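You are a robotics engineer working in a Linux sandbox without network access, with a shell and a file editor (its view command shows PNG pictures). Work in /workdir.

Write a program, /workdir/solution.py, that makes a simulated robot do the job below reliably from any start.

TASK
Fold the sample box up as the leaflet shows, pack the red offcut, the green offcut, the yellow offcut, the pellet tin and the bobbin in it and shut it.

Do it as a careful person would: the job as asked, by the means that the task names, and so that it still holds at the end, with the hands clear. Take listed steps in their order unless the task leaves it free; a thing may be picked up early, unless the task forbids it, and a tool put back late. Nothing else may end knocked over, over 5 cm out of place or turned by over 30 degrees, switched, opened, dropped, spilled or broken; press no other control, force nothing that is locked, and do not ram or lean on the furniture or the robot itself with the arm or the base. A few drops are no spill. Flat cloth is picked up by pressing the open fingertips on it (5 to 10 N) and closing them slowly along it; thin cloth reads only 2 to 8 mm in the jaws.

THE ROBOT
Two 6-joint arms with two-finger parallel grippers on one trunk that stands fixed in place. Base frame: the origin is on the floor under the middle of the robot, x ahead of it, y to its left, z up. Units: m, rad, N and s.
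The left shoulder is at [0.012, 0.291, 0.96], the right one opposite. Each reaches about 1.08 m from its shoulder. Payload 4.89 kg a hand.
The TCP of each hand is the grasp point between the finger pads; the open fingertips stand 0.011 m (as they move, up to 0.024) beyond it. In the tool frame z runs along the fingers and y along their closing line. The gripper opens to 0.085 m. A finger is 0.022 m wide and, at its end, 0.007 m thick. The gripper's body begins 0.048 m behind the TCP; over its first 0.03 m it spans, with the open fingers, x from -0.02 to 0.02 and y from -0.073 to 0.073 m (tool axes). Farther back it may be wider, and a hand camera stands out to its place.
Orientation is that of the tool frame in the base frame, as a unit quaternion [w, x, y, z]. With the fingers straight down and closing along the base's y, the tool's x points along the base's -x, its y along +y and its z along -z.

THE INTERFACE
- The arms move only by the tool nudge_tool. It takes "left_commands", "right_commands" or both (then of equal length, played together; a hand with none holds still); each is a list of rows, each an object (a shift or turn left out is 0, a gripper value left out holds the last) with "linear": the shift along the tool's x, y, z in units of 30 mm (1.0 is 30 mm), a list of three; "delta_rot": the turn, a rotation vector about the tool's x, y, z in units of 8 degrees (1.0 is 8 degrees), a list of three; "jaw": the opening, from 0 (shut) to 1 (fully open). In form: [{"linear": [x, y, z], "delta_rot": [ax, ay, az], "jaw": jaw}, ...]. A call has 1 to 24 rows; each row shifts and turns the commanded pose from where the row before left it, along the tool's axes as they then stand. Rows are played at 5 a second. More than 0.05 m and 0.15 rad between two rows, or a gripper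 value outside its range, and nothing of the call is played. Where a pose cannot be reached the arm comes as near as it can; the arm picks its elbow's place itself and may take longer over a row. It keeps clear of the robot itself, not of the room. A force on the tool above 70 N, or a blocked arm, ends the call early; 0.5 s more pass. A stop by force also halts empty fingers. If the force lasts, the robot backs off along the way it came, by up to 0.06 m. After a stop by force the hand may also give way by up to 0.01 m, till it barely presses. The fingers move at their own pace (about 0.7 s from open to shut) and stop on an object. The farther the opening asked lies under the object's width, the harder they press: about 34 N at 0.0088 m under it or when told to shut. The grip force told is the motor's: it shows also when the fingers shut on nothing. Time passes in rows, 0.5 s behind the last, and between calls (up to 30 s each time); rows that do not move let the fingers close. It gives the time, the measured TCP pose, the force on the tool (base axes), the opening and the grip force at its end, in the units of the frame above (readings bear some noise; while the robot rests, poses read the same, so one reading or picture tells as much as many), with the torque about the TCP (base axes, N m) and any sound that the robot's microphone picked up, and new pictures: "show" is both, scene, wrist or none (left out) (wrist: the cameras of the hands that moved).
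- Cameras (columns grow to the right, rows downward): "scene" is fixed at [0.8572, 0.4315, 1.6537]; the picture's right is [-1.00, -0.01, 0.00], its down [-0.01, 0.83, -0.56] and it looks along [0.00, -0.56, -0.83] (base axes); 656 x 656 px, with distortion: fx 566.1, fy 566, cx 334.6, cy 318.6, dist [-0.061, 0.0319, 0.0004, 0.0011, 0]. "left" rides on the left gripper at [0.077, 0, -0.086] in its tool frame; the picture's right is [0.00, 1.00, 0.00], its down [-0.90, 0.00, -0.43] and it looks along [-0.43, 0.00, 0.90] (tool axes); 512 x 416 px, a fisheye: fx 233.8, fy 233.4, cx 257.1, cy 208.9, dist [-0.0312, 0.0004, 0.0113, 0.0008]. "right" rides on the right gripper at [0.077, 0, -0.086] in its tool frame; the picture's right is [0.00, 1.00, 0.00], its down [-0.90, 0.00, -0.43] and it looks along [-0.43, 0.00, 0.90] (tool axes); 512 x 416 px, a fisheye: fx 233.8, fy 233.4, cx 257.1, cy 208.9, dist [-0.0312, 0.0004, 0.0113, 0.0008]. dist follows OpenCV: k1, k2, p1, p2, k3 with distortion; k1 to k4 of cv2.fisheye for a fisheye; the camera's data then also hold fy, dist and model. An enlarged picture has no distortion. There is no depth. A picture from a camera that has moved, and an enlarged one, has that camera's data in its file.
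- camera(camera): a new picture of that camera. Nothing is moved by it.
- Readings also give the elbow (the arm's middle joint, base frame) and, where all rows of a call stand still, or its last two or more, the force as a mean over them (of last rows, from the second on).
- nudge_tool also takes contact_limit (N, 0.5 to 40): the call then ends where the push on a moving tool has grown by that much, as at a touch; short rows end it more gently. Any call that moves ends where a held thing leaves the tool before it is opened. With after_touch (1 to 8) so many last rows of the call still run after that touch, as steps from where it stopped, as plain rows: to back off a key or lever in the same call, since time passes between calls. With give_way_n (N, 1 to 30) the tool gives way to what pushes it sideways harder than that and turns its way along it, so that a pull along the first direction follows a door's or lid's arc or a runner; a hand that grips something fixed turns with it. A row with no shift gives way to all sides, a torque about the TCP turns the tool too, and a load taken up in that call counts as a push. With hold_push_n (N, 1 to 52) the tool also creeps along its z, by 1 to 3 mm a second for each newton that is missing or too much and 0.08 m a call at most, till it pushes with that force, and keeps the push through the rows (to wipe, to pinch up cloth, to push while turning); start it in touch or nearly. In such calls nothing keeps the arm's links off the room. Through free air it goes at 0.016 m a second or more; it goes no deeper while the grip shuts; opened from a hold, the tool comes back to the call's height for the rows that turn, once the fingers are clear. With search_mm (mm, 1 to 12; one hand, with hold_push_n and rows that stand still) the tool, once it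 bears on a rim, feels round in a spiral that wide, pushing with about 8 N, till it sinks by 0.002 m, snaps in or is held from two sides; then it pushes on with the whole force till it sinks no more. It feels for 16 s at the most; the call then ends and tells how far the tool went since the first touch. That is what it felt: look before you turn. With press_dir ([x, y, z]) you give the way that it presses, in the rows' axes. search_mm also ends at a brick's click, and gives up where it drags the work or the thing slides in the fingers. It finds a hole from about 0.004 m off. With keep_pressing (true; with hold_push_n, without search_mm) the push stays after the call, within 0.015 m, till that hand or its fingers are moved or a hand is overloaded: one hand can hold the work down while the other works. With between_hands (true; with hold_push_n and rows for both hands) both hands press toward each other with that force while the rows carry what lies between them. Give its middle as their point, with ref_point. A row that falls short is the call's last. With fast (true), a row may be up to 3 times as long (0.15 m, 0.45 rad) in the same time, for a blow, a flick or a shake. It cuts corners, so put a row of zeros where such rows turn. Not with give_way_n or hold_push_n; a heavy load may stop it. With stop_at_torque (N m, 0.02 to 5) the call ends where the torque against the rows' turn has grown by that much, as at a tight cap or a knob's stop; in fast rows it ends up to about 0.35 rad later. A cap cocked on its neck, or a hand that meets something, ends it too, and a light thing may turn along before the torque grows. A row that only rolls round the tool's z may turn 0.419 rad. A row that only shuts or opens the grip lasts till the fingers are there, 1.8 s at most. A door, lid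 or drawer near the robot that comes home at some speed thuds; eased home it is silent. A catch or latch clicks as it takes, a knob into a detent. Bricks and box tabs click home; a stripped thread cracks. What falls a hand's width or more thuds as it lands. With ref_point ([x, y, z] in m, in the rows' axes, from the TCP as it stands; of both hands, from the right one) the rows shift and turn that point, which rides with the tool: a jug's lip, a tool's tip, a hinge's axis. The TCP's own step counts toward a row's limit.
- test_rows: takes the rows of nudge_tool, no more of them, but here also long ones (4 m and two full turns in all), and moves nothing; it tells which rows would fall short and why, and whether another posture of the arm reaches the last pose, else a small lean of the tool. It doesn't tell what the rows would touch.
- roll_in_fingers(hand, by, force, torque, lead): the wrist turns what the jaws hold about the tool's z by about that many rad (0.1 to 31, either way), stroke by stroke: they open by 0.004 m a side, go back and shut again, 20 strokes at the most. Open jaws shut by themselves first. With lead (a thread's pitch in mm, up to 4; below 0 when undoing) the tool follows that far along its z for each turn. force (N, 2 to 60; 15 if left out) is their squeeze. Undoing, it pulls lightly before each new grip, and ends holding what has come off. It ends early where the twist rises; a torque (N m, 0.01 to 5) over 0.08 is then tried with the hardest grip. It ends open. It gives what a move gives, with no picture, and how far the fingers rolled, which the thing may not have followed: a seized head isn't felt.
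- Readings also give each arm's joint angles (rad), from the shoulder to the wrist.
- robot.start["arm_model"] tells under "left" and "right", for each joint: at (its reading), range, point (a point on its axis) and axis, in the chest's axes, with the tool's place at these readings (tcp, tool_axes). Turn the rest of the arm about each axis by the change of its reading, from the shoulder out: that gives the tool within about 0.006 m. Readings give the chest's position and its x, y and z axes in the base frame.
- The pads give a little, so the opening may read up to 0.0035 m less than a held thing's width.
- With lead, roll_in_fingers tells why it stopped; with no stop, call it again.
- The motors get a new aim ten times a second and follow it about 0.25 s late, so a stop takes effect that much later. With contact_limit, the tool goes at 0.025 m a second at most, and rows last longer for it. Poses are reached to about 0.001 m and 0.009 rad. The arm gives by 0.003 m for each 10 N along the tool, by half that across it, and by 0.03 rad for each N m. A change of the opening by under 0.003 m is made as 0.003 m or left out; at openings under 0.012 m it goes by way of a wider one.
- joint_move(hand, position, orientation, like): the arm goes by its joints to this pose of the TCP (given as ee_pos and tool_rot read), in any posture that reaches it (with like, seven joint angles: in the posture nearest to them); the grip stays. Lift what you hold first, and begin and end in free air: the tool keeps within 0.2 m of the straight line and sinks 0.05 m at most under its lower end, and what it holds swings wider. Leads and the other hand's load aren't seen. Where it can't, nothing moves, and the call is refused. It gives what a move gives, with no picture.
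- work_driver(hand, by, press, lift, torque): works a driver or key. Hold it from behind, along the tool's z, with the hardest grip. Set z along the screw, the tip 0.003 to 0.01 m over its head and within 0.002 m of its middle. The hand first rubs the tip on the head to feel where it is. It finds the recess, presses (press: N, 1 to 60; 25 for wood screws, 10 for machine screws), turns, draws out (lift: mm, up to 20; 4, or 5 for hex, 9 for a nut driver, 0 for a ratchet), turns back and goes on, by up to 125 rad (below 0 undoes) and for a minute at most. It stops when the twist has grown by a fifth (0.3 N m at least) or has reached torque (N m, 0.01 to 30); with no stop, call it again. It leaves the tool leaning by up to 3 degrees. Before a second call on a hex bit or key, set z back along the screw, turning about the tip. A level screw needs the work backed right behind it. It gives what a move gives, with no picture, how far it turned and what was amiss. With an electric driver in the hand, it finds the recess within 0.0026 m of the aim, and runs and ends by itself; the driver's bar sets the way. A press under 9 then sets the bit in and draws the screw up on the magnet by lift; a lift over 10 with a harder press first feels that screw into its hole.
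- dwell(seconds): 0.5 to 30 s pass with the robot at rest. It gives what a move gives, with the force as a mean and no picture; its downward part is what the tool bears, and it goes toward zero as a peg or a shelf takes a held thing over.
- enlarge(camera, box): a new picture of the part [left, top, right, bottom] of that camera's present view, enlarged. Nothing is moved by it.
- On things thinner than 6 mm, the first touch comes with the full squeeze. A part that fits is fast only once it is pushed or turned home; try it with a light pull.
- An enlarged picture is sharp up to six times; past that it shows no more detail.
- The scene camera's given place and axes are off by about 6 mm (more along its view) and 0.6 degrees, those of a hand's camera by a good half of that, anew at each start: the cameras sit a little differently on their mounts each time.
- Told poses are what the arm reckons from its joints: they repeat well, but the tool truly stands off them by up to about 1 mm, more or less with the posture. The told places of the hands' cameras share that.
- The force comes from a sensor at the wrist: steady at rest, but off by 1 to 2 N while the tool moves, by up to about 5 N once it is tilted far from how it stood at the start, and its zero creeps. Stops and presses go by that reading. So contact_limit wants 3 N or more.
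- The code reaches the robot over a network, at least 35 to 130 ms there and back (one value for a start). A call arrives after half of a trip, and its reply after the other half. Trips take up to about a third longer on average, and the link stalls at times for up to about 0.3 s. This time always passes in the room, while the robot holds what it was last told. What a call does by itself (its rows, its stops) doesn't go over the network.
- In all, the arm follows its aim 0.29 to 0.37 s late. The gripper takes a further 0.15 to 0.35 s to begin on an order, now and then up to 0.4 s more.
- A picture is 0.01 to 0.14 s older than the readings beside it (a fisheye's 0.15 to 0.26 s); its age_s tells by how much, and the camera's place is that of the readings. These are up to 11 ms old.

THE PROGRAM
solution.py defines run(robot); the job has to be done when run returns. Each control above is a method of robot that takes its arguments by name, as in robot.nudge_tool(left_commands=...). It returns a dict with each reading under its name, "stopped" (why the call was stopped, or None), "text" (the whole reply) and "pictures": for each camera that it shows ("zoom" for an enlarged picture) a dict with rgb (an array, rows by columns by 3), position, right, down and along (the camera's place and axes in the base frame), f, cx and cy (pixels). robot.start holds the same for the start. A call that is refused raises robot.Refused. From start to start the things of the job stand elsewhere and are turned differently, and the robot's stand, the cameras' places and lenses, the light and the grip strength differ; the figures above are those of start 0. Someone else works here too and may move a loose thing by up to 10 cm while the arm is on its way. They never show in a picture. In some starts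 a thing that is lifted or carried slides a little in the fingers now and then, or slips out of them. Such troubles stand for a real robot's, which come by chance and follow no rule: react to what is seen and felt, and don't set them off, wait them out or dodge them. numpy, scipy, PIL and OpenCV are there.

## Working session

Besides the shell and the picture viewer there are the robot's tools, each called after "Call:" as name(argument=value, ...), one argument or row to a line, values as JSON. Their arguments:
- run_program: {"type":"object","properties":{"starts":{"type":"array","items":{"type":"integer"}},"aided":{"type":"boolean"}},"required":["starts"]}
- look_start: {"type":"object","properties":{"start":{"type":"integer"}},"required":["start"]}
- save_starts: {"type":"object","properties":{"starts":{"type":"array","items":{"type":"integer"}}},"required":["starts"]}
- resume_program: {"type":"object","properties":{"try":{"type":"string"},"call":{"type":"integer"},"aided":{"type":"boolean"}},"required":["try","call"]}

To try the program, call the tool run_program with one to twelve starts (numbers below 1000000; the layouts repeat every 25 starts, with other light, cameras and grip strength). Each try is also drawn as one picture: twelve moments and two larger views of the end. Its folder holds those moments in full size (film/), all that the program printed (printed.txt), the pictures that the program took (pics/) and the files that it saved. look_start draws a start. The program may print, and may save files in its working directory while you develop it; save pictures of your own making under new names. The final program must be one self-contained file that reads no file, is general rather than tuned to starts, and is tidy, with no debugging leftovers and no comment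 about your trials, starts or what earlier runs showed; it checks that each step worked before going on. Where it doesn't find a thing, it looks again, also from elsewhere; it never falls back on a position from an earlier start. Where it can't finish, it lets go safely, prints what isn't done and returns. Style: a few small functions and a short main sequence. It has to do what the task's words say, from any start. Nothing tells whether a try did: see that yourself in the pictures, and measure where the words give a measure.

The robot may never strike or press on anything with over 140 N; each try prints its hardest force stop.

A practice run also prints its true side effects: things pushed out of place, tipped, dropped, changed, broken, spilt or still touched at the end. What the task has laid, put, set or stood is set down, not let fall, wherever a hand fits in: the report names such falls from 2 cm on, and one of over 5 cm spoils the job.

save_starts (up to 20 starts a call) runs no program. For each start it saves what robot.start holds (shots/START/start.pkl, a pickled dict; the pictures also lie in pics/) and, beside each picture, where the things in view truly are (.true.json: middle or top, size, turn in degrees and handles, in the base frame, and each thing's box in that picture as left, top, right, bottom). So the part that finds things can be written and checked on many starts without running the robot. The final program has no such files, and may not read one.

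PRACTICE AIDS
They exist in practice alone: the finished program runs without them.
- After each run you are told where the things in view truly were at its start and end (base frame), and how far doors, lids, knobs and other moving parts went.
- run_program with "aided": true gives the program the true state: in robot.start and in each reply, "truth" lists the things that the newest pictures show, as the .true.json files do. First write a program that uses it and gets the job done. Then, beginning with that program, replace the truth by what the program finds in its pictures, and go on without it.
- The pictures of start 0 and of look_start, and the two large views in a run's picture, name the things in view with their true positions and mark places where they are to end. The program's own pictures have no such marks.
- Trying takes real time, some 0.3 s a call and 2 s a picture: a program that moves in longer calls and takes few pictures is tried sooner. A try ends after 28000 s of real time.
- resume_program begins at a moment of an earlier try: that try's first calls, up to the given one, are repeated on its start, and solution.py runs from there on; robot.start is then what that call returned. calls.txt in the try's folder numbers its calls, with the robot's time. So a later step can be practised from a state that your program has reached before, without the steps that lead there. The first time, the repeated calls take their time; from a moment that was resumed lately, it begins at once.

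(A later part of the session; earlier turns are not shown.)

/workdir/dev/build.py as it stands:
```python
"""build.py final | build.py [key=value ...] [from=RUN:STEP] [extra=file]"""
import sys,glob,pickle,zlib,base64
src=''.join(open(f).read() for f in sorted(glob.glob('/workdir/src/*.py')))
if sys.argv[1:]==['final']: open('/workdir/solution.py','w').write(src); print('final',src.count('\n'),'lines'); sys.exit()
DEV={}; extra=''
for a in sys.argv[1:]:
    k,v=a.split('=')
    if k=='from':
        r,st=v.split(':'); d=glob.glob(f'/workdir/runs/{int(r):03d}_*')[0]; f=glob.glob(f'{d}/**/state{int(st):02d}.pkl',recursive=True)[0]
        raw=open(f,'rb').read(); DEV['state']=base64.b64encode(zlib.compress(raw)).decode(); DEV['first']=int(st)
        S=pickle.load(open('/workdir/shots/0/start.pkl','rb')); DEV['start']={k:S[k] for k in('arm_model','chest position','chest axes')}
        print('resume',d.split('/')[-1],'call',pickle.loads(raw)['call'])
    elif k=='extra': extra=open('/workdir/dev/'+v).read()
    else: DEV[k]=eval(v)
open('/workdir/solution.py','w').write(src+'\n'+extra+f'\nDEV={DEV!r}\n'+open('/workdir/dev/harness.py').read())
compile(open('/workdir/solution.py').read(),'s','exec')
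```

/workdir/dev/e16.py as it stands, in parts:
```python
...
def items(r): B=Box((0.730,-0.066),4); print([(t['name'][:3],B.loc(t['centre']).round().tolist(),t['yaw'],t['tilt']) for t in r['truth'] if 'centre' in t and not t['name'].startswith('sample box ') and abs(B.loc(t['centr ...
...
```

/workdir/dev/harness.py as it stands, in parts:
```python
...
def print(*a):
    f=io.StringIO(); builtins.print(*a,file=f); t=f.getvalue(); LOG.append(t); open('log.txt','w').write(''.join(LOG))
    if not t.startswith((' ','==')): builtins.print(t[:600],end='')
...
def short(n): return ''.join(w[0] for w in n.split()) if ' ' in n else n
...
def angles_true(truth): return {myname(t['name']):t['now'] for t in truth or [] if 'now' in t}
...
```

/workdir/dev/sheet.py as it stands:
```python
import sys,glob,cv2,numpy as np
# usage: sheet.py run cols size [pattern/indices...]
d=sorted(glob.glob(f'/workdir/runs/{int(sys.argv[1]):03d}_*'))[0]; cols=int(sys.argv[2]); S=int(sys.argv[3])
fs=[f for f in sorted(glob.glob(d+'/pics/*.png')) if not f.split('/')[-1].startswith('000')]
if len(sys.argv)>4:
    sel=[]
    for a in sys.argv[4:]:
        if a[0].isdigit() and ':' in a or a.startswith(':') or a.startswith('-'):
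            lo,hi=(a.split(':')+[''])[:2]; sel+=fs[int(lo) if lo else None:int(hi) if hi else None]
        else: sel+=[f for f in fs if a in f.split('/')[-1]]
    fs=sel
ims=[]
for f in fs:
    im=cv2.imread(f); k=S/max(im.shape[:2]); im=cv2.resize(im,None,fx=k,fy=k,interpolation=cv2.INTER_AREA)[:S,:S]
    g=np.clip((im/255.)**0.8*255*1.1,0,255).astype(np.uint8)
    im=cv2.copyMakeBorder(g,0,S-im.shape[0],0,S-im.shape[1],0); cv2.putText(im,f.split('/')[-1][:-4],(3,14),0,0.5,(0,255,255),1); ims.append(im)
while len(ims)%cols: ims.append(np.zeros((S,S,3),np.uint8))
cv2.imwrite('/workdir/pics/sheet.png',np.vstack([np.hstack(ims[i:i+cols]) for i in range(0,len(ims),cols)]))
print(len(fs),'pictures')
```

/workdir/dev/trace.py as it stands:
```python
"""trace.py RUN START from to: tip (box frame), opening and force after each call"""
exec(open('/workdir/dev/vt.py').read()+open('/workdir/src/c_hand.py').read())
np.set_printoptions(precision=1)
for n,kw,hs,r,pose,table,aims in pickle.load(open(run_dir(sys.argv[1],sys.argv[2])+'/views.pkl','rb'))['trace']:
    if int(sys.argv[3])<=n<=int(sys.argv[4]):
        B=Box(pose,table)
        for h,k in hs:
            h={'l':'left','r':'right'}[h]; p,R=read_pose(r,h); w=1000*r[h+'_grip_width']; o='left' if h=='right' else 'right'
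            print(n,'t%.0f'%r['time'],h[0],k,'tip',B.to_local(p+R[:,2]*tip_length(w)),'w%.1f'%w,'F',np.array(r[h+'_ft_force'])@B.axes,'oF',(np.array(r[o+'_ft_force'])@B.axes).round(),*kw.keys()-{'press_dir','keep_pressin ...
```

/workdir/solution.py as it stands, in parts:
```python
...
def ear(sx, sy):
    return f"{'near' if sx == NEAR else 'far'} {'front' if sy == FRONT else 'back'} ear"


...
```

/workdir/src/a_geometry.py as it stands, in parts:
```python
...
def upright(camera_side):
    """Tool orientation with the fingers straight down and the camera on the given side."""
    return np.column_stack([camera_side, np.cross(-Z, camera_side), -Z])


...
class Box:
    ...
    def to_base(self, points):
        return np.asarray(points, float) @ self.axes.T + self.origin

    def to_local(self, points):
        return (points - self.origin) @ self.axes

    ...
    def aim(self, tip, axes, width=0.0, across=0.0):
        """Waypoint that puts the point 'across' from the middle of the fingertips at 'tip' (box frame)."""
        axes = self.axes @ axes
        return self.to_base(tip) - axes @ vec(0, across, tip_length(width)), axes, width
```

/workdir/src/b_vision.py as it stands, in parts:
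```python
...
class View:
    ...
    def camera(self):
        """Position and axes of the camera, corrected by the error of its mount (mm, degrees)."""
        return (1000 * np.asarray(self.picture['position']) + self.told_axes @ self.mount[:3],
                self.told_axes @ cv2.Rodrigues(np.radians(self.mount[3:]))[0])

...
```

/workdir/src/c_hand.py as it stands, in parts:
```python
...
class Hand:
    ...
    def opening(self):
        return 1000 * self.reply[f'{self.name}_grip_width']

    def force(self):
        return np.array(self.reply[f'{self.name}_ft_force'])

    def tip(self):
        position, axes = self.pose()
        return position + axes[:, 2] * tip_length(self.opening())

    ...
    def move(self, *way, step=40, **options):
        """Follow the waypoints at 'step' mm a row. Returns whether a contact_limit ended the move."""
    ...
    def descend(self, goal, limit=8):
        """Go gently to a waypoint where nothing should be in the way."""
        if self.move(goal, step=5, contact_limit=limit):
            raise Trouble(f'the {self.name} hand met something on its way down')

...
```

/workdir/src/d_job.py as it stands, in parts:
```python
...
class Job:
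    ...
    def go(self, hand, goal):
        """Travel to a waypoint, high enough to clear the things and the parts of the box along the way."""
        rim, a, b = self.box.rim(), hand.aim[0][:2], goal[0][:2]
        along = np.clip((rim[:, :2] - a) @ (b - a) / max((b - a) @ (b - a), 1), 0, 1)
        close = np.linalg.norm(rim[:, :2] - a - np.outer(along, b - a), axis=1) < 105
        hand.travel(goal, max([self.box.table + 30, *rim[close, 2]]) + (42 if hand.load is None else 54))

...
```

```bash
cd /workdir; for s in 0 6 11 1; do echo "--- $s"; sed -n '/step 2/,$p' runs/056_start$s/log.txt | cut -c1-170; done; python3 dev/trace.py 56 0 46 74; python3 dev/trace.py 56 6 38 54
```

```text
--- 0
== step 2 making room call 22 t=40 wall=72
  [25] look r True [ 822.7 -167.8   11. ] err [ 0.5  2.2 -0.4] mis 0.001 (134, 0.99)  0.1s
    [27] stop: stopped in row 7 (right hand): touch; the 
  [31] look r True [773.3 -88.    3. ] err [-0.2  1.9 -0.5] mis 0.000 (97, 0.99)  0.1s
    [33] stop: stopped in row 7 (right hand): touch; the 
  [37] look r True [764.1 -58.9   0.9] err [-0.   2.5 -0.5] mis 0.001 (97, 0.99)  0.1s
    [39] stop: stopped in row 7 (right hand): touch; the 
  [43] look r True [761.7 -46.3   0.1] err [ 0.3  1.9 -0.5] mis 0.001 (101, 1.0)  0.1s
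== step 3 raising the near side call 43 t=89 wall=145
  [46] look l True [761.9 -48.5   0.4] err [ 0.6 -0.2 -0.2] mis 0.000 (100, 1.0)  0.1s
  [51] look r True [763.3 -47.1   0.1] err [ 1.1  1.3 -0.4] mis 0.002 (91, 1.0) ns=6/0 0.1s
    [57] stop: stopped in row 10 (right hand): touch; the
  [61] look r True [767.5 -46.8   0.6] err [ 1.1  1.5 -0.5] mis 0.002 (93, 1.0) ns=79/80 0.1s
== step 4 raising the far side call 61 t=130 wall=215
  [63] look r True [767.  -46.8   0.6] err [ 0.6  1.5 -0.5] mis 0.002 (95, 1.0) ns=79/80 fs=0/0 0.1s
  [73] look r True [766.2 -46.8   0.3] err [ 0.9  1.5 -0.4] mis 0.002 (92, 1.0) ns=79/80 fs=6/6 0.1s
raising the far side: the far side stands at only 6 degrees
Not done: raising the far side did not succeed.
end step 4 t=161 wall=273
 mounts [ 1.9  0.9  0.3  0.  -0.2 -0.2] [ 1.1  3.5  1.8 -0.6 -0.1  0. ] table 739.8 edge 680.0
--- 6
== step 2 making room call 22 t=39 wall=75
  [25] look r True [720.7 -65.2   6.2] err [ 0.7  1.8 -0.2] mis 0.000 (154, 0.99)  0.1s
    [27] stop: stopped in row 6 (right hand): touch; the 
  [31] look r True [700.7 -52.7   3.1] err [ 0.2  1.5 -0.3] mis 0.000 (128, 0.99)  0.1s
    [33] stop: stopped in row 7 (right hand): touch; the 
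  [37] look r True [693.4 -45.    1.7] err [ 0.3  1.3 -0.3] mis 0.000 (140, 1.0)  0.1s
== step 3 raising the near side call 37 t=71 wall=122
  [40] look l True [692.5 -46.6   1.7] err [-0.6 -0.4 -0.3] mis 0.000 (110, 1.0)  0.1s
  [45] look r True [694.  -44.9   1.7] err [ 0.7  1.5 -0.3] mis 0.000 (103, 1.0) ns=18/0 0.1s
  [53] look r True [694.4 -45.4   1.7] err [ 0.8  1.  -0.2] mis 0.001 (105, 1.0) ns=18/0 0.1s
raising the near side: the near side stands at only 18 degrees
Not done: raising the near side did not succeed.
end step 3 t=110 wall=185
 mounts [-2.   3.2  3.6  0.2  0.2  0.1] [ 3.  -0.8 -4.9 -0.6 -0.   0.1] table 740.0 edge 588.0
--- 11
== step 2 making room call 22 t=37 wall=72
    grasp left head 5 lean 0 roll 0 open 66 depth 4.0 0.3s
    bobbin 0.93 [762.1 337.5 739.4] 0 err [-0.9 -0.5] 
    grasp left head 5 lean 0 roll 0 open 66 depth 4.0 0.3s
    [30] stop: stopped in row 10 (left hand): touch; the 
  [34] look r True [765.8 -71.7 -10.3] err [-0.2  0.2 -0.2] mis 0.001 (173, 0.99)  0.1s
    [36] stop: stopped in row 7 (right hand): touch; the 
  [40] look r True [745.5 -51.9  -7.7] err [-0.6  0.7 -0.3] mis 0.001 (136, 1.0)  0.1s
    [42] stop: stopped in row 7 (right hand): touch; the 
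  [46] look r True [742.9 -47.   -6.3] err [-0.9  0.2 -0.3] mis 0.001 (130, 1.0)  0.1s
    [48] stop: stopped in row 7 (right hand): touch; the 
  [52] look r True [742.2 -44.8  -5.5] err [-0.1  0.6 -0.2] mis 0.001 (133, 1.0)  0.1s
    [54] stop: stopped in row 7 (right hand): touch; the 
making room: the box does not slide
Not done: making room did not succeed.
end step 2 t=109 wall=173
 mounts [ 0.1  1.3 -1.5 -0.1  0.2  0.2] [ 2.   0.   2.3  0.2 -0.1 -0.2] table 739.4 edge 636.0
--- 1
== step 2 making room call 24 t=45 wall=81
    grasp left head -4 lean 0 roll 0 open 66 depth 4.0 0.3s
    bobbin 0.91 [735.7 344.3 739. ] 0 err [-2.3  1.3] 
    grasp left head -4 lean 0 roll 0 open 66 depth 4.0 0.3s
    [32] stop: stopped in row 10 (left hand): touch; the 
  [36] look r True [829.1  -6.6  -3.6] err [-0.2  1.4 -0.3] mis 0.001 (214, 1.0)  0.1s
    [38] stop: stopped in row 6 (right hand): touch; the 
  [42] look r True [760.9 -26.3  -4.4] err [-0.1  1.1 -0.4] mis 0.002 (167, 1.0)  0.1s
    [44] stop: stopped in row 6 (right hand): touch; the 
  [48] look r True [746.5 -33.5  -3.4] err [-0.4  1.3 -0.2] mis 0.001 (149, 0.99)  0.1s
    [50] stop: stopped in row 7 (right hand): touch; the 
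  [54] look r True [741.8 -37.8  -2.5] err [-0.2  0.8 -0.3] mis 0.001 (142, 1.0)  0.1s
== step 3 raising the near side call 54 t=109 wall=170
  [57] look l True [742.4 -37.2  -2.6] err [ 0.4  1.4 -0.4] mis 0.000 (114, 0.97)  0.1s
  [62] look r True [742.7 -38.2  -2.5] err [ 0.2  0.4 -0.1] mis 0.001 (111, 0.99) ns=6/0 0.1s
    [68] stop: stopped in row 11 (right hand): touch; the
  [72] look r True [746.2 -37.6  -1.9] err [-0.1  1.2 -0.1] mis 0.000 (110, 0.99) ns=79/79 0.1s
== step 4 raising the far side call 72 t=152 wall=245
  [74] look r True [746.1 -37.8  -1.9] err [-0.2  0.9 -0.1] mis 0.000 (111, 1.0) ns=79/79 fs=0/0 0.1s
    [80] stop: stopped in row 11 (right hand): touch; the
  [84] look r True [744.5 -37.9  -2.5] err [-0.1  1.5 -0.2] mis 0.000 (102, 0.96) ns=79/79 fs=79/78 0.1s
== step 5 turning in the far front ear call 84 t=179 wall=305
  [86] look r True [744.8 -38.3  -2.5] err [ 0.3  1.1 -0.2] mis 0.000 (99, 0.94) ns=79/79 fs=79/78 ffe=0 0.2s
  [93] look r True [743.  -37.9  -3.3] err [ 0.5  0.7 -0.1] mis 0.000 (94, 0.95) ns=79/79 fs=80/78 ffe=6/6 0.2s
turning in the far front ear: the far front ear stands at only 6 degrees
Not done: turning in the far front ear did not succeed.
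end step 5 t=199 wall=358
 mounts [ 3.3 -0.8  3.  -0.  -0.2 -0.2] [ 3.  -0.3  1.3  0.1  0.1  0. ] table 739.0 edge 636.0
47 t98 l 13 tip [-0.6 36.9 54.6] w0.0 F [ 0.9 -0.   0.9] oF [-0.  1. -0.] 
48 t100 l 9 tip [-1.  37.  14.6] w0.0 F [0.8 0.2 0.5] oF [ 0.  1. -0.] contact_limit 
49 t102 l 3 tip [-0.6 36.5  4.3] w0.0 F [-4.3  1.2 16.5] oF [-0.  1. -0.] hold_push_n 
50 t105 r 8 tip [-10.2 -70.6 159.5] w85.1 F [0.2 1.2 0.3] oF [-10.   2.  38.] 
52 t107 r 6 tip [-104.9  -25.    41.8] w85.1 F [-0.3  0.1  0.2] oF [-9.  2. 38.] 
53 t109 r 7 tip [-104.2  -24.9    9.6] w85.1 F [-0.1  0.5  0.5] oF [-9.  2. 38.] contact_limit 
54 t113 r 17 tip [-77.6 -25.6  37.3] w85.7 F [-8.5 -1.4  3.7] oF [ 3. -0. 39.] 
55 t115 r 6 tip [-102.6  -25.1    5.3] w85.1 F [-0.4  0.3  0.7] oF [ 2.  0. 39.] 
56 t118 r 10 tip [-33.9 -25.2  36.4] w85.1 F [-6.   0.7 -1.2] oF [ 2.  0. 39.] 
57 t121 r 13 tip [-21.  -24.9  29.3] w85.1 F [-2.4 -0.5  1.9] oF [ 3.  0. 39.] contact_limit STOP
58 t126 r 20 tip [-19.  -24.8  28.2] w85.7 F [-5.7 -0.3  4.5] oF [ 3.  0. 39.] 
59 t129 r 10 tip [-71.  -25.6  77.6] w85.1 F [-0.3  1.   0.1] oF [ 2.  0. 40.] 
60 t130 r 5 tip [-11.2 -70.9 160.5] w85.1 F [-0.6  0.8  0.2] oF [ 2.  0. 40.] 
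62 t132 r 2 tip [-11.3 -71.  160.2] w85.1 F [-0.6  0.3  0.3] oF [ 3.  0. 39.] 
64 t134 r 6 tip [106.7 -25.3  44.8] w85.1 F [-0.3  0.7  0. ] oF [ 0. -0. 40.] 
65 t136 r 7 tip [106.9 -25.6  12. ] w85.1 F [-0.1  1.3 -0.4] oF [ 1.  0. 40.] contact_limit 
66 t141 r 17 tip [ 76.6 -25.5  38.2] w85.1 F [-0.6  0.8 -1.1] oF [-1.  0. 40.] 
67 t143 r 6 tip [105.  -26.    7.6] w85.1 F [-0.2 -0.1  0.6] oF [-1.  0. 40.] 
68 t145 r 10 tip [ 34.1 -25.9  38.8] w85.1 F [0.  0.4 0.4] oF [-1.  1. 40.] 
69 t149 r 13 tip [ 16.1 -25.8  21.7] w85.1 F [0.3 1.  0.5] oF [-1.  1. 40.] contact_limit 
70 t154 r 20 tip [ 13.5 -25.6  18.5] w85.1 F [-0.1  1.5 -0.5] oF [-1.  1. 40.] 
71 t157 r 11 tip [ 70.5 -26.4  79.2] w85.1 F [-0.7  0.7  0.4] oF [-1.  0. 40.] 
72 t159 r 6 tip [-10.9 -70.1 160.4] w85.1 F [-0.3  0.9  0.6] oF [-1.  1. 40.] 
74 t161 l 6 tip [ -5.1  35.6 109.1] w0.0 F [1.2 0.3 0.4] oF [-0.  1. -0.] 
38 t74 r 10 tip [ -60.8 -310.2  200.4] w85.2 F [ 0.3 -0.2 -0.1] oF [1. 0. 0.] 
39 t76 l 7 tip [ -9.8  69.4 160.4] w85.2 F [0.1 0.5 0. ] oF [0. 0. 0.] 
41 t80 l 13 tip [ 0.9 37.7 55.5] w0.0 F [1.1 0.3 0.9] oF [-0. -0.  0.] 
42 t82 l 9 tip [ 1.3 37.3 14.6] w0.0 F [0.9 0.2 0.6] oF [ 0. -1.  0.] contact_limit 
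43 t84 l 3 tip [ 1.  37.2  4.3] w0.0 F [-2.2  1.3 16.4] oF [ 1. -1.  0.] hold_push_n 
44 t87 r 8 tip [-10.8 -70.1 160.7] w85.2 F [-0.2 -0.4  0.4] oF [-8.  2. 40.] 
46 t89 r 5 tip [-107.3  -25.2   63.1] w85.2 F [ 0.3 -1.  -0.2] oF [-8.  1. 40.] 
47 t92 r 12 tip [-105.1  -24.9    6.1] w85.2 F [-0.4 -1.3  0.5] oF [-8.  2. 40.] contact_limit 
48 t95 r 10 tip [-33.5 -25.4  37.8] w85.2 F [-0.4 -1.   0.2] oF [-8.  2. 40.] 
49 t98 r 13 tip [-15.7 -25.3  21.3] w85.2 F [-0.4  0.1  0.1] oF [-7.  2. 40.] contact_limit 
50 t103 r 20 tip [-12.8 -25.   17.9] w85.2 F [-0.4 -0.5  0.4] oF [-7.  2. 40.] 
51 t106 r 11 tip [-71.7 -25.2  77.3] w85.2 F [-0.5 -0.2 -1.1] oF [-7.  2. 40.] 
52 t108 r 5 tip [-11.1 -70.1 160. ] w85.2 F [-0.6 -0.1 -0.3] oF [-7.  1. 39.] 
54 t110 l 6 tip [ -0.4  35.7 112.4] w0.0 F [0.8 0.8 0.2] oF [-0.  0.  0.] 
```

```bash
cd /workdir; python3 dev/trace.py 56 1 84 94; python3 dev/trace.py 56 0 26 30; cat dev/e12.py | head -40
```

```text
85 t181 r 2 tip [ -8.7 -70.3 159. ] w85.2 F [-0.5 -0.3 -0.6] oF [-3.  1. 40.] 
87 t183 r 7 tip [ 128.1 -115.9   59.8] w0.0 F [-0.1  0.1  0. ] oF [-3.  1. 40.] 
88 t185 r 7 tip [ 128.3 -116.1   25.3] w0.0 F [ 0.3 -0.4 -0.6] oF [-3.  1. 40.] contact_limit 
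89 t190 r 21 tip [ 81.  -45.2  25.8] w32.4 F [ 0.1 -0.3 -0.1] oF [-6.  2. 38.] 
90 t193 r 11 tip [ 80.5 -42.   26.1] w23.6 F [ 0.2 -0.7  0. ] oF [-6.  1. 38.] 
91 t195 r 6 tip [ 83.8 -42.3  78.2] w50.4 F [-0.6 -0.3 -0.5] oF [-5.  1. 38.] 
92 t197 r 4 tip [ -9.3 -69.8 158.6] w85.2 F [ 0.2 -0.6 -0.8] oF [-6.  2. 40.] 
94 t199 l 5 tip [  0.5  38.4 109.6] w0.0 F [ 0.5 -0.5  0.7] oF [-1. -1. -0.] 
26 t52 r 15 tip [-14.3  15.4  12.8] w85.1 F [-0.3  0.4  0.9] oF [-0. -0.  0.] 
27 t54 r 7 tip [-14.4  15.2   2.9] w85.1 F [0.  0.6 0.6] oF [ 0. -0.  0.] contact_limit STOP
28 t58 r 18 tip [-48.4 154.3   2.8] w86.0 F [ 0.4 -3.3  7.6] oF [ 0. -0.  0.] 
29 t59 r 2 tip [-49.2 155.3  59.2] w85.1 F [ 0.1  0.3 -0.2] oF [ 0. -0. -0.] 
30 t63 r 14 tip [ -9.9  10.4 160. ] w85.1 F [-0.7 -0.1  0.3] oF [0. 0. 0.] 
def run(robot):
    g=Rig(robot); h='right'
    B=look(g,h)
    R0=frame((0,0,-1),np.cross(A(0,0,-1),A(-1,0,0)))
    f0=A(0,0,0)
    def M(z,w,d=-3.5,ww=0.01): return (*B.tip((0,-81.5-d,z),R0,ww),w/85)
    def rep(t): print(t,np.round(C.R.T@(g.force(h)-f0),1),g.err(h)[0],g.last[h+'_grip_width'],g.last[h+'_grip_force'],[ (t['now']) for t in g.r.camera(camera=h)['truth'] if any(k in t['name'] for k in ('wall top','inner wall','front wall'))])
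    C=B
    lift_off(g,'left',0.1); rep('left off')
    g.go(right=[M(5,18)]*4); rep('open')
    g.go(right=[M(62,18)],step=0.012); rep('up')
    g.go(right=[M(62,0,-5.5,0)]*4+[M(56,0,-5.5,0)])
    for z in (52,48,44,40,36):
        g.go(right=[M(z,0,-5.5,0)]*2,step=0.003); rep(z)
    g.go(right=[M(80,0,-5.5,0)]); rep('rest')
```

View /workdir/runs/056_start1/film.png

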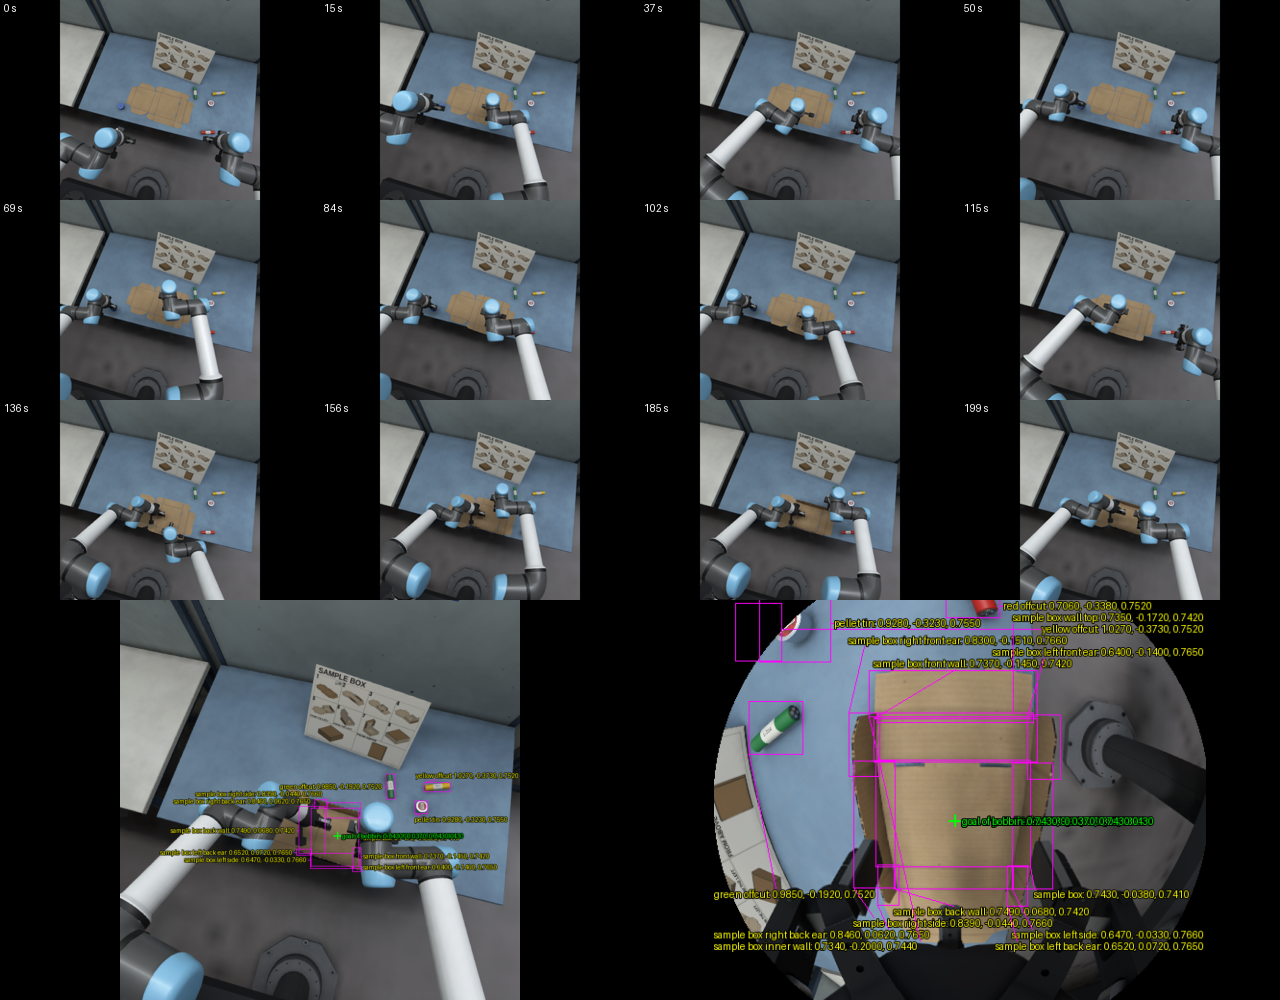

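```bash
cd /workdir; cat >> dev/harness.py <<'E'
def dbg(hand,tag='',cams=None):
    T={}
    for c in cams or (hand.name,): T.update(angles_true(hand.robot.camera(camera=c).get('truth')))
    print('  dbg',tag,JOB.box.to_local(hand.tip()),'w%.1f'%hand.opening(),'F',hand.force()@JOB.box.axes,' '.join(f'{short(n)}={a:.0f}' for n,a in sorted(T.items()) if abs(a)>1.5 and n not in JOB.firm))
def zoom(pt,half):
    P=JOB.left.robot
    if not hasattr(zoom,'c'): zoom.c=P.camera(camera='scene')['pictures']['scene']
    c=zoom.c; q=JOB.box.to_base(pt)/1000-c['position']; z=q@c['along']; u=c['cx']+c['f']*(q@c['right'])/z; v=c['cy']+c['f']*(q@c['down'])/z; r=half/1000*c['f']/z
    P.enlarge(camera='scene',box=[int(max(0,u-r)),int(max(0,v-r)),int(min(655,u+r)),int(min(655,v+r))])
E
cat > dev/x1.py <<'E'
def turn_ear(job, hand, sx):
    def finger(x, y, width, z=28):
        return job.box.aim((sx * (x + width / 2), hand.end * y, z), upright(hand.end * Y), width)
    job.go(hand, finger(128, 116, 0, 62))
    hand.descend(finger(128, 116, 0))
    for p in ((103, 116, 0), (85, 117, 0), (76, 116, 15), (69, 114, 30), (62, 111, 45),(55, 104, 60), (52, 88, 60), (52, 70, 60), (56, 55, 48), (65, 45, 32),(69, 42, 23.5)):
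        hand.move(finger(*p),step=8); dbg(hand,p)
    hand.move(*[finger(58, 42, 50)] * 3); dbg(hand); hand.move(finger(58, 42, 50, 80), step=20); dbg(hand)
E
python3 dev/build.py from=56:5 last=5 extra=x1.py tries=1; sed -i 's|d=glob.glob(f./workdir/runs/{int(r):03d}_\*.)\[0\]|d=glob.glob(f"/workdir/runs/{int(r):03d}_start{sn}")[0]|; s|r,st=v.split(.:.);|r,sn,st=v.split(":");|' dev/build.py; python3 dev/build.py from=56:1:5 last=5 extra=x1.py tries=1
```

```text
resume 056_start1 call 84
resume 056_start1 call 84
```

Call:
resume_program(
  try="056_start1",
  call=84,
  aided=true,
)

```text
start 1: the program ran to its end; ended at 206 s after 29 calls; force stops 0; side effects: lot box is still touched; picture: runs/057_start1/film.png
truly, at the start (base frame, m): sample box middle [0.829, -0.008, 0.741], turned -3.0 degrees; red offcut middle [0.706, -0.338, 0.752], turned -75.0 degrees; sample box inside top [0.829, -0.006, 0.743], turned -3.0 degrees; green offcut middle [0.985, -0.192, 0.752], turned -164.0 degrees; yellow offcut middle [1.027, -0.373, 0.752], turned 110.0 degrees; pellet tin middle [0.928, -0.323, 0.755], turned 16.0 degrees; bobbin middle [0.738, 0.343, 0.755], turned 169.0 degrees; sample box left front ear middle [0.707, -0.108, 0.741], turned to -0.0 degrees (shut 90.0, open 0.0); sample box left back ear middle [0.72, 0.104, 0.741], turned to 0.0 degrees (shut 90.0, open 0.0); sample box left lid wing middle [0.736, 0.208, 0.741], turned to 0.0 degrees (shut 90.0, open 0.0); sample box inner wall middle [0.82, -0.169, 0.741], turned to 0.0 degrees (shut 90.0, open 0.0); sample box wall top middle [0.821, -0.142, 0.741], turned to -0.0 degrees (shut 90.0, open 0.0); sample box front wall middle [0.823, -0.114, 0.741], turned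 to -0.0 degrees (shut 90.0, open 0.0); sample box left side middle [0.713, -0.001, 0.741], turned to 0.0 degrees (shut 90.0, open 0.0); sample box lid middle [0.841, 0.199, 0.741], turned to 0.0 degrees (shut 90.0, open 0.0); sample box back wall middle [0.835, 0.098, 0.741], turned to -0.0 degrees (shut 90.0, open 0.0)
truly, at the end (base frame, m): sample box middle [0.744, -0.039, 0.741], turned -3.0 degrees; red offcut middle [0.706, -0.338, 0.752], turned -75.0 degrees; sample box inside top [0.744, -0.037, 0.743], turned -3.0 degrees; green offcut middle [0.985, -0.192, 0.752], turned -164.0 degrees; yellow offcut middle [1.027, -0.373, 0.752], turned 110.0 degrees; pellet tin middle [0.928, -0.323, 0.755], turned 16.0 degrees; bobbin middle [0.71, 0.395, 0.755], turned 169.0 degrees; sample box back wall middle [0.749, 0.067, 0.742], turned to 0.6 degrees (shut 90.0, open 0.0); sample box right side middle [0.841, -0.043, 0.766], turned to 78.4 degrees (shut 90.0, open 0.0); sample box right front ear middle [0.832, -0.15, 0.766], turned to 7.0 degrees (shut 90.0, open 0.0); sample box right back ear middle [0.846, 0.062, 0.765], turned to -1.2 degrees (shut 90.0, open 0.0); sample box left back ear middle [0.652, 0.071, 0.765], turned to -0.9 degrees (shut 90.0, open 0.0); sample box left side middle [0.648, -0.035, 0.766], turned to 78.8 degrees (shut 90.0, open 0.0); sample box front wall middle [0.74, -0.145, 0.742], turned to 0.7 degrees (shut 90.0, open 0.0); sample box lid middle [0.753, 0.168, 0.742], turned to -0.6 degrees (shut 90.0, open 0.0); sample box wall top middle [0.738, -0.173, 0.742], turned to -0.2 degrees (shut 90.0, open 0.0)
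truly, parts that move: sample box left front ear turns from 90 (shut) to 0 (open) degrees: -0 at the start, -5.2 to -0 on the way, -0.9 at the end; sample box left back ear turns from 90 (shut) to 0 (open) degrees: 0 at the start, -5.2 to 0.3 on the way, -0.9 at the end; sample box left lid wing turns from 90 (shut) to 0 (open) degrees: 0 at the start, 0 to 0 on the way, 0 at the end; sample box inner wall turns from 90 (shut) to 0 (open) degrees: 0 at the start, 0 to 3 on the way, 1.2 at the end; sample box wall top turns from 90 (shut) to 0 (open) degrees: -0 at the start, -0.2 to 3.6 on the way, -0.2 at the end; sample box front wall turns from 90 (shut) to 0 (open) degrees: -0 at the start, -8.7 to 0.7 on the way, 0.7 at the end; sample box left side turns from 90 (shut) to 0 (open) degrees: 0 at the start, 0 to 137 on the way, 78.8 at the end; sample box lid turns from 90 (shut) to 0 (open) degrees: 0 at the start, -0.6 to 0 on the way, -0.6 at the end
end step 6 t=206 wall=62
```

```bash
cd /workdir; cat runs/057_start1/log.txt | cut -c1-200; python3 dev/sheet.py 57 4 400 -13:-5
```

```text
== step 5 turning in the far front ear call 84 t=179 wall=0
  dbg (103, 116, 0) [ 103.  -116.5   27.7] w0.0 F [ 0.8  0.2 -0.5] ffe=9 fs=88 ns=79
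  dbg (85, 117, 0) [  87.6 -116.6   28.4] w0.0 F [ 6.5 -0.9 -1.7] ffe=19 fs=102 fw=-3 ns=79
  dbg (76, 116, 15) [  85.3 -116.7   29.1] w16.0 F [ 5.  -2.9  0.4] ffe=19 fs=106 fw=-4 iw=2 ns=79 wt=2
  dbg (69, 114, 30) [  86.4 -116.    29.1] w31.2 F [ 5.2 -3.8 -0.3] bw=2 ffe=19 fs=112 fw=-7 iw=2 ns=79 wt=3
  dbg (62, 111, 45) [  86.3 -113.7   29.1] w48.0 F [ 5.8 -5.5  0.6] bw=2 fbe=-2 ffe=20 fs=116 fw=-9 iw=3 ns=79 wt=4
  dbg (55, 104, 60) [  85.1 -103.8   27.8] w60.4 F [-0.3 -0.6  0. ] ffe=7 fs=78 ns=79
  dbg (52, 88, 60) [ 82.4 -88.1  27.6] w60.0 F [ 0.3 -0.4 -0.5] ffe=7 fs=78 ns=79
  dbg (52, 70, 60) [ 81.9 -69.9  27.4] w60.0 F [-0.5 -0.3 -0.1] ffe=7 fs=78 ns=79
  dbg (56, 55, 48) [ 80.1 -55.   27.8] w48.0 F [-0.3 -0.6 -1.1] ffe=7 fs=78 ns=79
  dbg (65, 45, 32) [ 80.8 -45.1  27.5] w32.0 F [-0.5 -0.5 -0.4] ffe=7 fs=84 ns=79
  dbg (69, 42, 23.5) [ 80.8 -41.5  27.9] w23.2 F [ 0.4 -1.2 -0.1] ffe=7 fs=90 ns=79
  dbg  [ 83.1 -41.7  27.4] w50.4 F [-0.5 -0.1 -0.5] ffe=7 fs=78 ns=79
  dbg  [ 83.8 -42.2  80. ] w50.4 F [-0.3  0.8 -0.4] ffe=7 fs=78 ns=79
end step 6 t=206 wall=62
 mounts [ 3.3 -0.8  3.  -0.  -0.2 -0.2] [ 3.  -0.3  1.3  0.1  0.1  0. ] table 739.0 edge 636.0
8 pictures
```

View /workdir/pics/sheet.png

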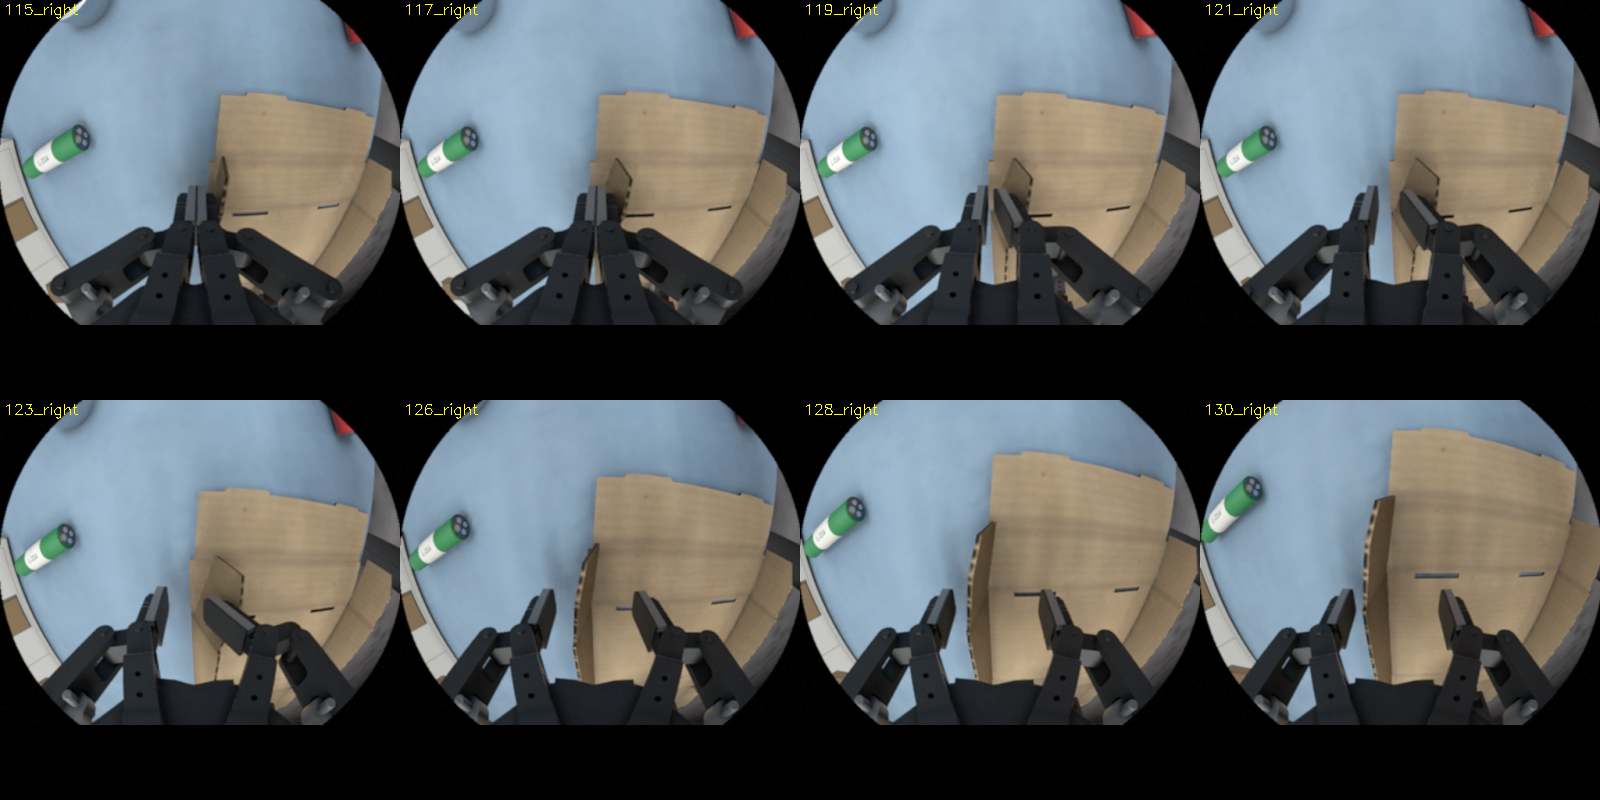

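```bash
cd /workdir; grep -l "ear(g\|ear_pose" runs/0[0-5]*/solution.py >/dev/null; for r in $(ls -d runs/0[0-4]*_start[16]); do n=$(sed -n '/^def run/,$p' $r/solution.py | grep -c "ear(g\|ear_pose"); [ $n -gt 0 ] && echo -n "$r "; done; echo; for r in 036 037 038 039 040; do echo "--- $r"; sed -n '/^def run/,$p' runs/${r}_start6/solution.py | grep -B2 -A6 "ear(g\|ear_pose" | cut -c1-260 | head -24; done
```

```text
runs/018_start6 runs/030_start6 runs/033_start6 runs/048_start6 
--- 036
--- 037
--- 038
--- 039
--- 040
```

```bash
cd /workdir; for r in 018 030 033 048; do echo "--- $r"; sed -n '/^def run/,$p' runs/${r}_start6/solution.py | cut -c1-250 | head -22; echo; cut -c1-150 runs/${r}_start6/printed.txt | grep -v "^STOP\|limit\|pry\|over" | head -36; done
```

```text
--- 018
def run(robot):
    g=Rig(robot); B=look(g,'right','start'); g.jaw['left']=0
    for sx in (1,-1):
        C=Crease(B,(sx*91.3,-35),(sx,0),(0,-1))
        g.go(right=[C.at(30,75),C.at(30,28)])
        g.go(right=[C.at(4,31),C.at(-10,33),C.arc(37,120)],step=0.012); g.st('120')
        ok=g.go(right=[C.arc(37,a) for a in range(123,156,3)],contact_limit=5); g.st('limit'); print(C.where(g,'right'))
        g.go(right=[g.cmd['right']]*20); tr(robot.camera(camera='right'),'held')
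        g.go(right=[C.at(-5,33),C.at(22,33),C.at(22,75)],step=0.02)
        B=look(g,'right','rest')
    R=frame((0,0,-1),(1,0,0))
    R=frame((0,0,-1),np.cross(A(0,0,-1),A(0,-1,0)))
    for sx in (-1,1):
        ear(g,'right',B,sx,-1,R); B=look(g,'right','ear')

   start box[0.724, -0.066, 0.741] y7.0 t0 ls=70 rs=74
120 t=52.3 l:e[0.1 0.  0. ] F[-0.2  1.2 41.5] r:e[ 0.5 -0.1 -0.3] F[ 3.7 -0.2 -0.2]
[-25.6  28.9]
   held box[0.724, -0.066, 0.741] y7.0 t0 ls=70 rs=134
   rest box[0.724, -0.066, 0.741] y7.0 t0 ls=70 rs=79
120 t=65.8 l:e[ 0.1 -0.1  0. ] F[ 0.3  0.7 41.3] r:e[-1.3 -0.7 -0.3] F[-4.2 -0.8 -0.7]
[-25.9  28.4]
   held box[0.724, -0.066, 0.741] y7.0 t0 ls=134 rs=79
   rest box[0.724, -0.066, 0.741] y7.0 t0 ls=78 rs=79
ear t=80.6 l:e[ 0.4 -0.2  0. ] F[-0.5  1.1 41.6] r:e[ 0.8  0.5 -1.4] F[ 0.8 -1.  -0.1]
   bent box[0.724, -0.066, 0.741] y7.0 t0 lfe=159 ls=72 rs=79
   ear box[0.724, -0.066, 0.741] y7.0 t0 lfe=82 ls=71 rs=79
ear t=88.2 l:e[ 0.5 -0.3  0. ] F[-0.5  1.2 41.2] r:e[0.1 0.2 0. ] F[-0.9 -1.   0. ]
   bent box[0.724, -0.066, 0.741] y7.0 t0 ls=71 rfe=159 rs=72
   ear box[0.724, -0.066, 0.741] y7.0 t0 lfe=82 ls=71 rfe=82 rs=71
--- 030
def run(robot):
    g=Rig(robot); B=true_box(robot.start['truth'])
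    hold(g,'left',B,(0,38),tilt((1,0,0),-35,DOWN),40)
    for sx in (-1,1):
        C=Crease(B,(sx*91.3,-25),(sx,0),(0,-1)); g.go(right=[C.at(60,120)])
        side(g,'right',C); B=look(g,'right','side')
    for sx in (1,-1):
        ear(g,'right',B,sx,-1); B=look(g,'right','ear')
    lift_off(g,'left',0.1); g.go(left=[B.tip((0,150,150),DOWN)])
    hold(g,'right',B,(0,-38),tilt((1,0,0),35,DOWN),20)
    for sx in (1,-1):
        ear(g,'left',B,sx,1); B=look(g,'left','ear')
    lift_off(g,'right',0.1); g.go(right=[B.tip((0,-150,150),DOWN)])
    hold(g,'left',B,(0,55),tilt((1,0,0),-35,DOWN),40); B=look(g,'right','end')

   held box[0.725, -0.066, 0.741] y7.0 t0 lbe=-4 lfe=-4 ls=137
   side box[0.725, -0.066, 0.741] y7.0 t0 ls=79
   held box[0.723, -0.067, 0.741] y7.0 t0 ls=79 rbe=-4 rfe=-4 rs=137
   side box[0.723, -0.067, 0.741] y7.0 t0 ls=79 rs=79
   bent box[0.717, -0.067, 0.741] y3.0 t0 ls=79 rfe=161 rs=94
   ear box[0.717, -0.067, 0.741] y3.0 t0 ls=79 rfe=89 rs=71
   bent box[0.723, -0.066, 0.741] y5.0 t0 lfe=157 ls=91 rs=71
   ear box[0.723, -0.066, 0.741] y5.0 t0 lfe=87 ls=71 rfe=89 rs=71
OFF left (array([ -3. ,  -2.7, -20.1]), 1.14) 
   bent box[0.723, -0.065, 0.741] y5.0 t0 lfe=87 ls=71 rbe=142 rfe=89 rs=78
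   ear box[0.723, -0.065, 0.741] y5.0 t0 lfe=87 ls=71 rbe=79 rfe=89 rs=74
   bent box[0.723, -0.065, 0.741] y5.0 t0 lbe=143 lfe=87 ls=79 rfe=89 rs=74
   ear box[0.723, -0.065, 0.741] y5.0 t0 lbe=79 lfe=87 ls=74 rfe=89 rs=74
   end box[0.724, -0.066, 0.741] y5.0 t0 lbe=79 lfe=87 ls=74 rbe=79 rfe=89 rs=74
--- 033
def run(robot):
    g=Rig(robot); g.jaw['left']=0; h='right'
    B=look(g,h)
    for sx in (1,-1):
        ear(g,'right',B,sx,-1); B=look(g,'right','ear')
    front_up(g,h,B); B=look(g,h,'rest')
    C=Crease(B,(0,-81.5),(0,-1),(-1,0),lean=0,w=0)
    def rep(t): print(t,np.round(C.B.R.T@(g.force(h)-f0),1),C.where(g,h))
    g.go(right=[C.at(50,110)]*3+[C.at(50,70)]); f0=g.force(h)
    g.go(right=[C.at(26,72),C.at(13,69),C.at(-3,66)],step=0.01)
    for p in [(-13,62,0),(-22,56,0),(-28,50,0),(-31,42,-3),(-32,30,-6),(-28,20,-10),(-20,14,-14),(-12,12,-15)]:
        ok=g.go(right=[C.at(*p)],step=0.006,contact_limit=20); rep(p); ang(g)
        if not ok or g.force(h)[2]>25: return
    g.go(right=[g.cmd[h]]*20)
    g.go(right=[C.at(-35,15,-10),C.at(-65,25,0),C.at(-65,100,0)],step=0.015)
    B=look(g,h,'rest'); g.zoom('scene',B.p(0,-60,30),0.17)

    box[0.723, -0.067, 0.741] y7.0 t0 ls=79 rs=79
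   bent box[0.723, -0.067, 0.741] y7.0 t0 ls=79 rfe=120 rs=84
   ear box[0.723, -0.067, 0.741] y7.0 t0 ls=79 rfe=62 rs=76
   bent box[0.723, -0.067, 0.741] y7.0 t0 lfe=120 ls=84 rs=76
   ear box[0.723, -0.067, 0.741] y7.0 t0 lfe=62 ls=76 rs=76
   hook box[0.723, -0.067, 0.741] y7.0 t0 iw=9 lfe=62 ls=76 rfe=62 rs=76 wt=40
   50 box[0.723, -0.066, 0.741] y7.0 t0 fw=46 iw=4 lfe=68 ls=69 rfe=68 rs=69 wt=32
   90 box[0.723, -0.066, 0.741] y7.0 t0 fw=84 iw=4 lfe=87 ls=67 rfe=87 rs=67 wt=22
   rest box[0.723, -0.066, 0.741] y7.0 t0 fw=44 iw=4 ls=67 rfe=65 rs=67 wt=23
(-13, 62, 0) [-3.4 -3.   7.6] [-11.3  66.9]
    box[0.723, -0.066, 0.741] y7.0 t0 fw=53 iw=11 lfe=86 ls=70 rfe=86 rs=70 wt=82
(-22, 56, 0) [-5.9 -2.5 15. ] [-21.   64.8]
    box[0.723, -0.066, 0.741] y7.0 t0 fw=61 iw=9 lfe=99 ls=71 rfe=99 rs=71 wt=85
(-28, 50, 0) [-4.1  1.2  0.1] [-28.   55.4]
    box[0.723, -0.066, 0.741] y7.0 t0 fw=62 iw=14 lfe=108 ls=87 rfe=108 rs=87 wt=96
--- 048
def run(robot):
    g=Rig(robot); h='left'; g.jaw['right']=0
    B=look(g,h)
    lift_off(g,'right',0.1); RH=tilt((1,0,0),25,frame((0,0,-1),(-1,0,0)))
    g.go(right=[B.tip((0,-20,130),RH)])
    hold(g,'right',B,(0,-25),RH,20)
    def rep(t): print(t,np.round(B.R.T@(g.force(h)-f0),1),g.last['left_grip_width'],np.round(g.last['left_wrist_torque'],2)); ang(g,(h,'right'))
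    for sx in (1,-1):
        E=lambda *a,**k: ear_pose(B,sx,1,*a,**k)
        g.go(left=[E(52,108,55,z=85),E(52,108,55)]); f0=g.force(h)
        g.go(left=[E(52,70,55),E(56,55,45),E(65,45,30),E(76,42,18),E(86,42,7)]+[E(89,42,0)]*10,step=0.008); rep('ear')
        g.go(left=[E(55,42,50)]*3+[E(55,42,50,z=85)],step=0.02); rep('rest')
    g.go(left=[wing_grip(B,0,0,90,30),wing_grip(B,0,0,45,30)]); g.go(left=[wing_grip(B,0,0,0,30)],step=0.015); f0=g.force(h)
    g.go(left=[wing_grip(B,0,0,0,0)]*4); rep('grip')
    g.go(left=[wing_grip(B,a,0) for a in range(5,46,5)]); rep(45)
    g.go(left=[wing_grip(B,a,0) for a in range(50,91,5)]+[wing_grip(B,90,0)]*10); rep(90); g.zoom('scene',B.p(0,50,60),0.25)
    g.go(left=[wing_grip(B,a,0) for a in range(85,49,-5)]); rep(50)
    g.go(left=[wing_grip(B,50,0,0,30)]*4+[wing_grip(B,50,0,60,30)],step=0.02); rep('rest')

    box[0.728, -0.066, 0.742] y4.0 t0 lbe=76 lf=99 llw=98 ls=90 rbe=76 rlw=98 rs=90
OFF right (array([ -2.1,   1.8, -20.3]), 1.31) 
ear [1.4 4.6 0.7] 0.0092 [-0.08 -0.15 -0.39]
    box[0.729, -0.067, 0.741] y3.0 t0 fw=90 iw=84 lbe=76 ls=90 rbe=172 rfe=90 rs=91 wt=95
rest [ 1.  -0.3 -1. ] 0.0504 [0.06 0.07 0.  ]
    box[0.729, -0.067, 0.741] y3.0 t0 fw=90 iw=85 lbe=76 ls=90 rbe=97 rfe=90 rs=91 wt=95
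ear [5.8 2.  0.4] 0.0092 [ 0.11 -0.15  0.25]
    box[0.729, -0.067, 0.741] y4.0 t0 fw=90 iw=85 lbe=172 lfe=90 ls=90 rbe=97 rs=91 wt=94
rest [ 0.6 -1.   0.1] 0.0497 [0.04 0.03 0.02]
    box[0.73, -0.068, 0.741] y4.0 t0 fw=90 iw=85 lbe=97 lfe=90 ls=91 rbe=97 rs=91 wt=94
grip [ 1.4 -0.6 -0.5] 0.0032 [-0.06  0.12 -0.11]
    box[0.73, -0.067, 0.741] y4.0 t0 fw=90 iw=85 lbe=97 lf=99 llw=96 ls=91 rbe=97 rs=91 wt=94
45 [-2.3  2.3 -3. ] 0.0029 [ 0.31  0.01 -0.02]
    box[0.73, -0.066, 0.741] y4.0 t0 fw=90 iw=85 lbe=97 lf=99 lid=4 llw=96 ls=91 rbe=97 rs=91 wt=94
90 [-2.5  2.   2.5] 0.0029 [ 0.12 -0.1  -0.16]
    box[0.73, -0.066, 0.741] y4.0 t0 bw=86 fw=90 iw=85 lbe=97 lf=99 lid=4 llw=96 ls=91 rs=91 wt=94
50 [-2.5 -0.3  0. ] 0.0032 [-0.01 -0.03  0.07]
    box[0.73, -0.066, 0.741] y4.0 t0 bw=47 fw=90 iw=85 lf=99 lid=3 llw=96 ls=91 rs=91 wt=94
rest [-2.  -0.7 -1.9] 0.03 [ 0.05 -0.02  0.  ]
    box[0.73, -0.066, 0.741] y4.0 t0 fw=90 iw=85 lbe=97 lf=99 llw=96 ls=91 rbe=97 rs=91 wt=94
```

```bash
cd /workdir; grep -H "^pry" runs/0[2-5]*/printed.txt | cut -c6-90 | head -30; grep -A4 "^def ear(" runs/030_start6/solution.py | cut -c1-200; grep "P(-10,38)" runs/030_start6/solution.py runs/018_start6/solution.py| cut -c1-200
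```

```text
030_start6/printed.txt:pry [-7.7 -2.9  1.3] [29.2 34.8]
030_start6/printed.txt:pry [ 8.3 -1.9  2.3] [29.7 36.9]
031_start6/printed.txt:pry [-0.7 -7.7  3.1] [82.8 41. ]
033_start6/printed.txt:pry [ 0.6 -8.5  4.1] [82.5 41.2]
036_start6/printed.txt:pry [-0.4 -8.   3.7] [82.7 40.2]
045_start6/printed.txt:pry [-7.9  3.   1. ] [23.9 29.1]
045_start6/printed.txt:pry [7.4 1.7 1.5] [25.6 30.7]
045_start6/printed.txt:pry [-0.1 10.1  4.7] [25.6 30.7]
def ear(g,h,B,sx,sy,z=9,wait=10):
    R=frame((0,0,-1),np.cross(A(0,0,-1),A(0,sy,0)))
    P=lambda a,b,zz=z: B.tip((sx*(93-a),sy*(78+b),zz),R)
    g.go(**{h:[(*P(-32,38,75),0),P(-32,38)]})
    g.go(**{h:[P(-10,38),P(10,40),P(28,34),P(42,18),P(48,0),P(47,-20),P(42,-32)]+[P(42,-32)]*wait},step=0.015); ang(g,(h,),'bent')
runs/030_start6/solution.py:    g.go(**{h:[P(-10,38),P(10,40),P(28,34),P(42,18),P(48,0),P(47,-20),P(42,-32)]+[P(42,-32)]*wait},step=0.015); ang(g,(h,),'bent')
runs/018_start6/solution.py:    g.go(**{h:[P(-10,38),P(10,40),P(28,34),P(42,18),P(48,0),P(46,-20),P(36,-36),P(26,-44)]},step=0.015); g.st('ear')
```

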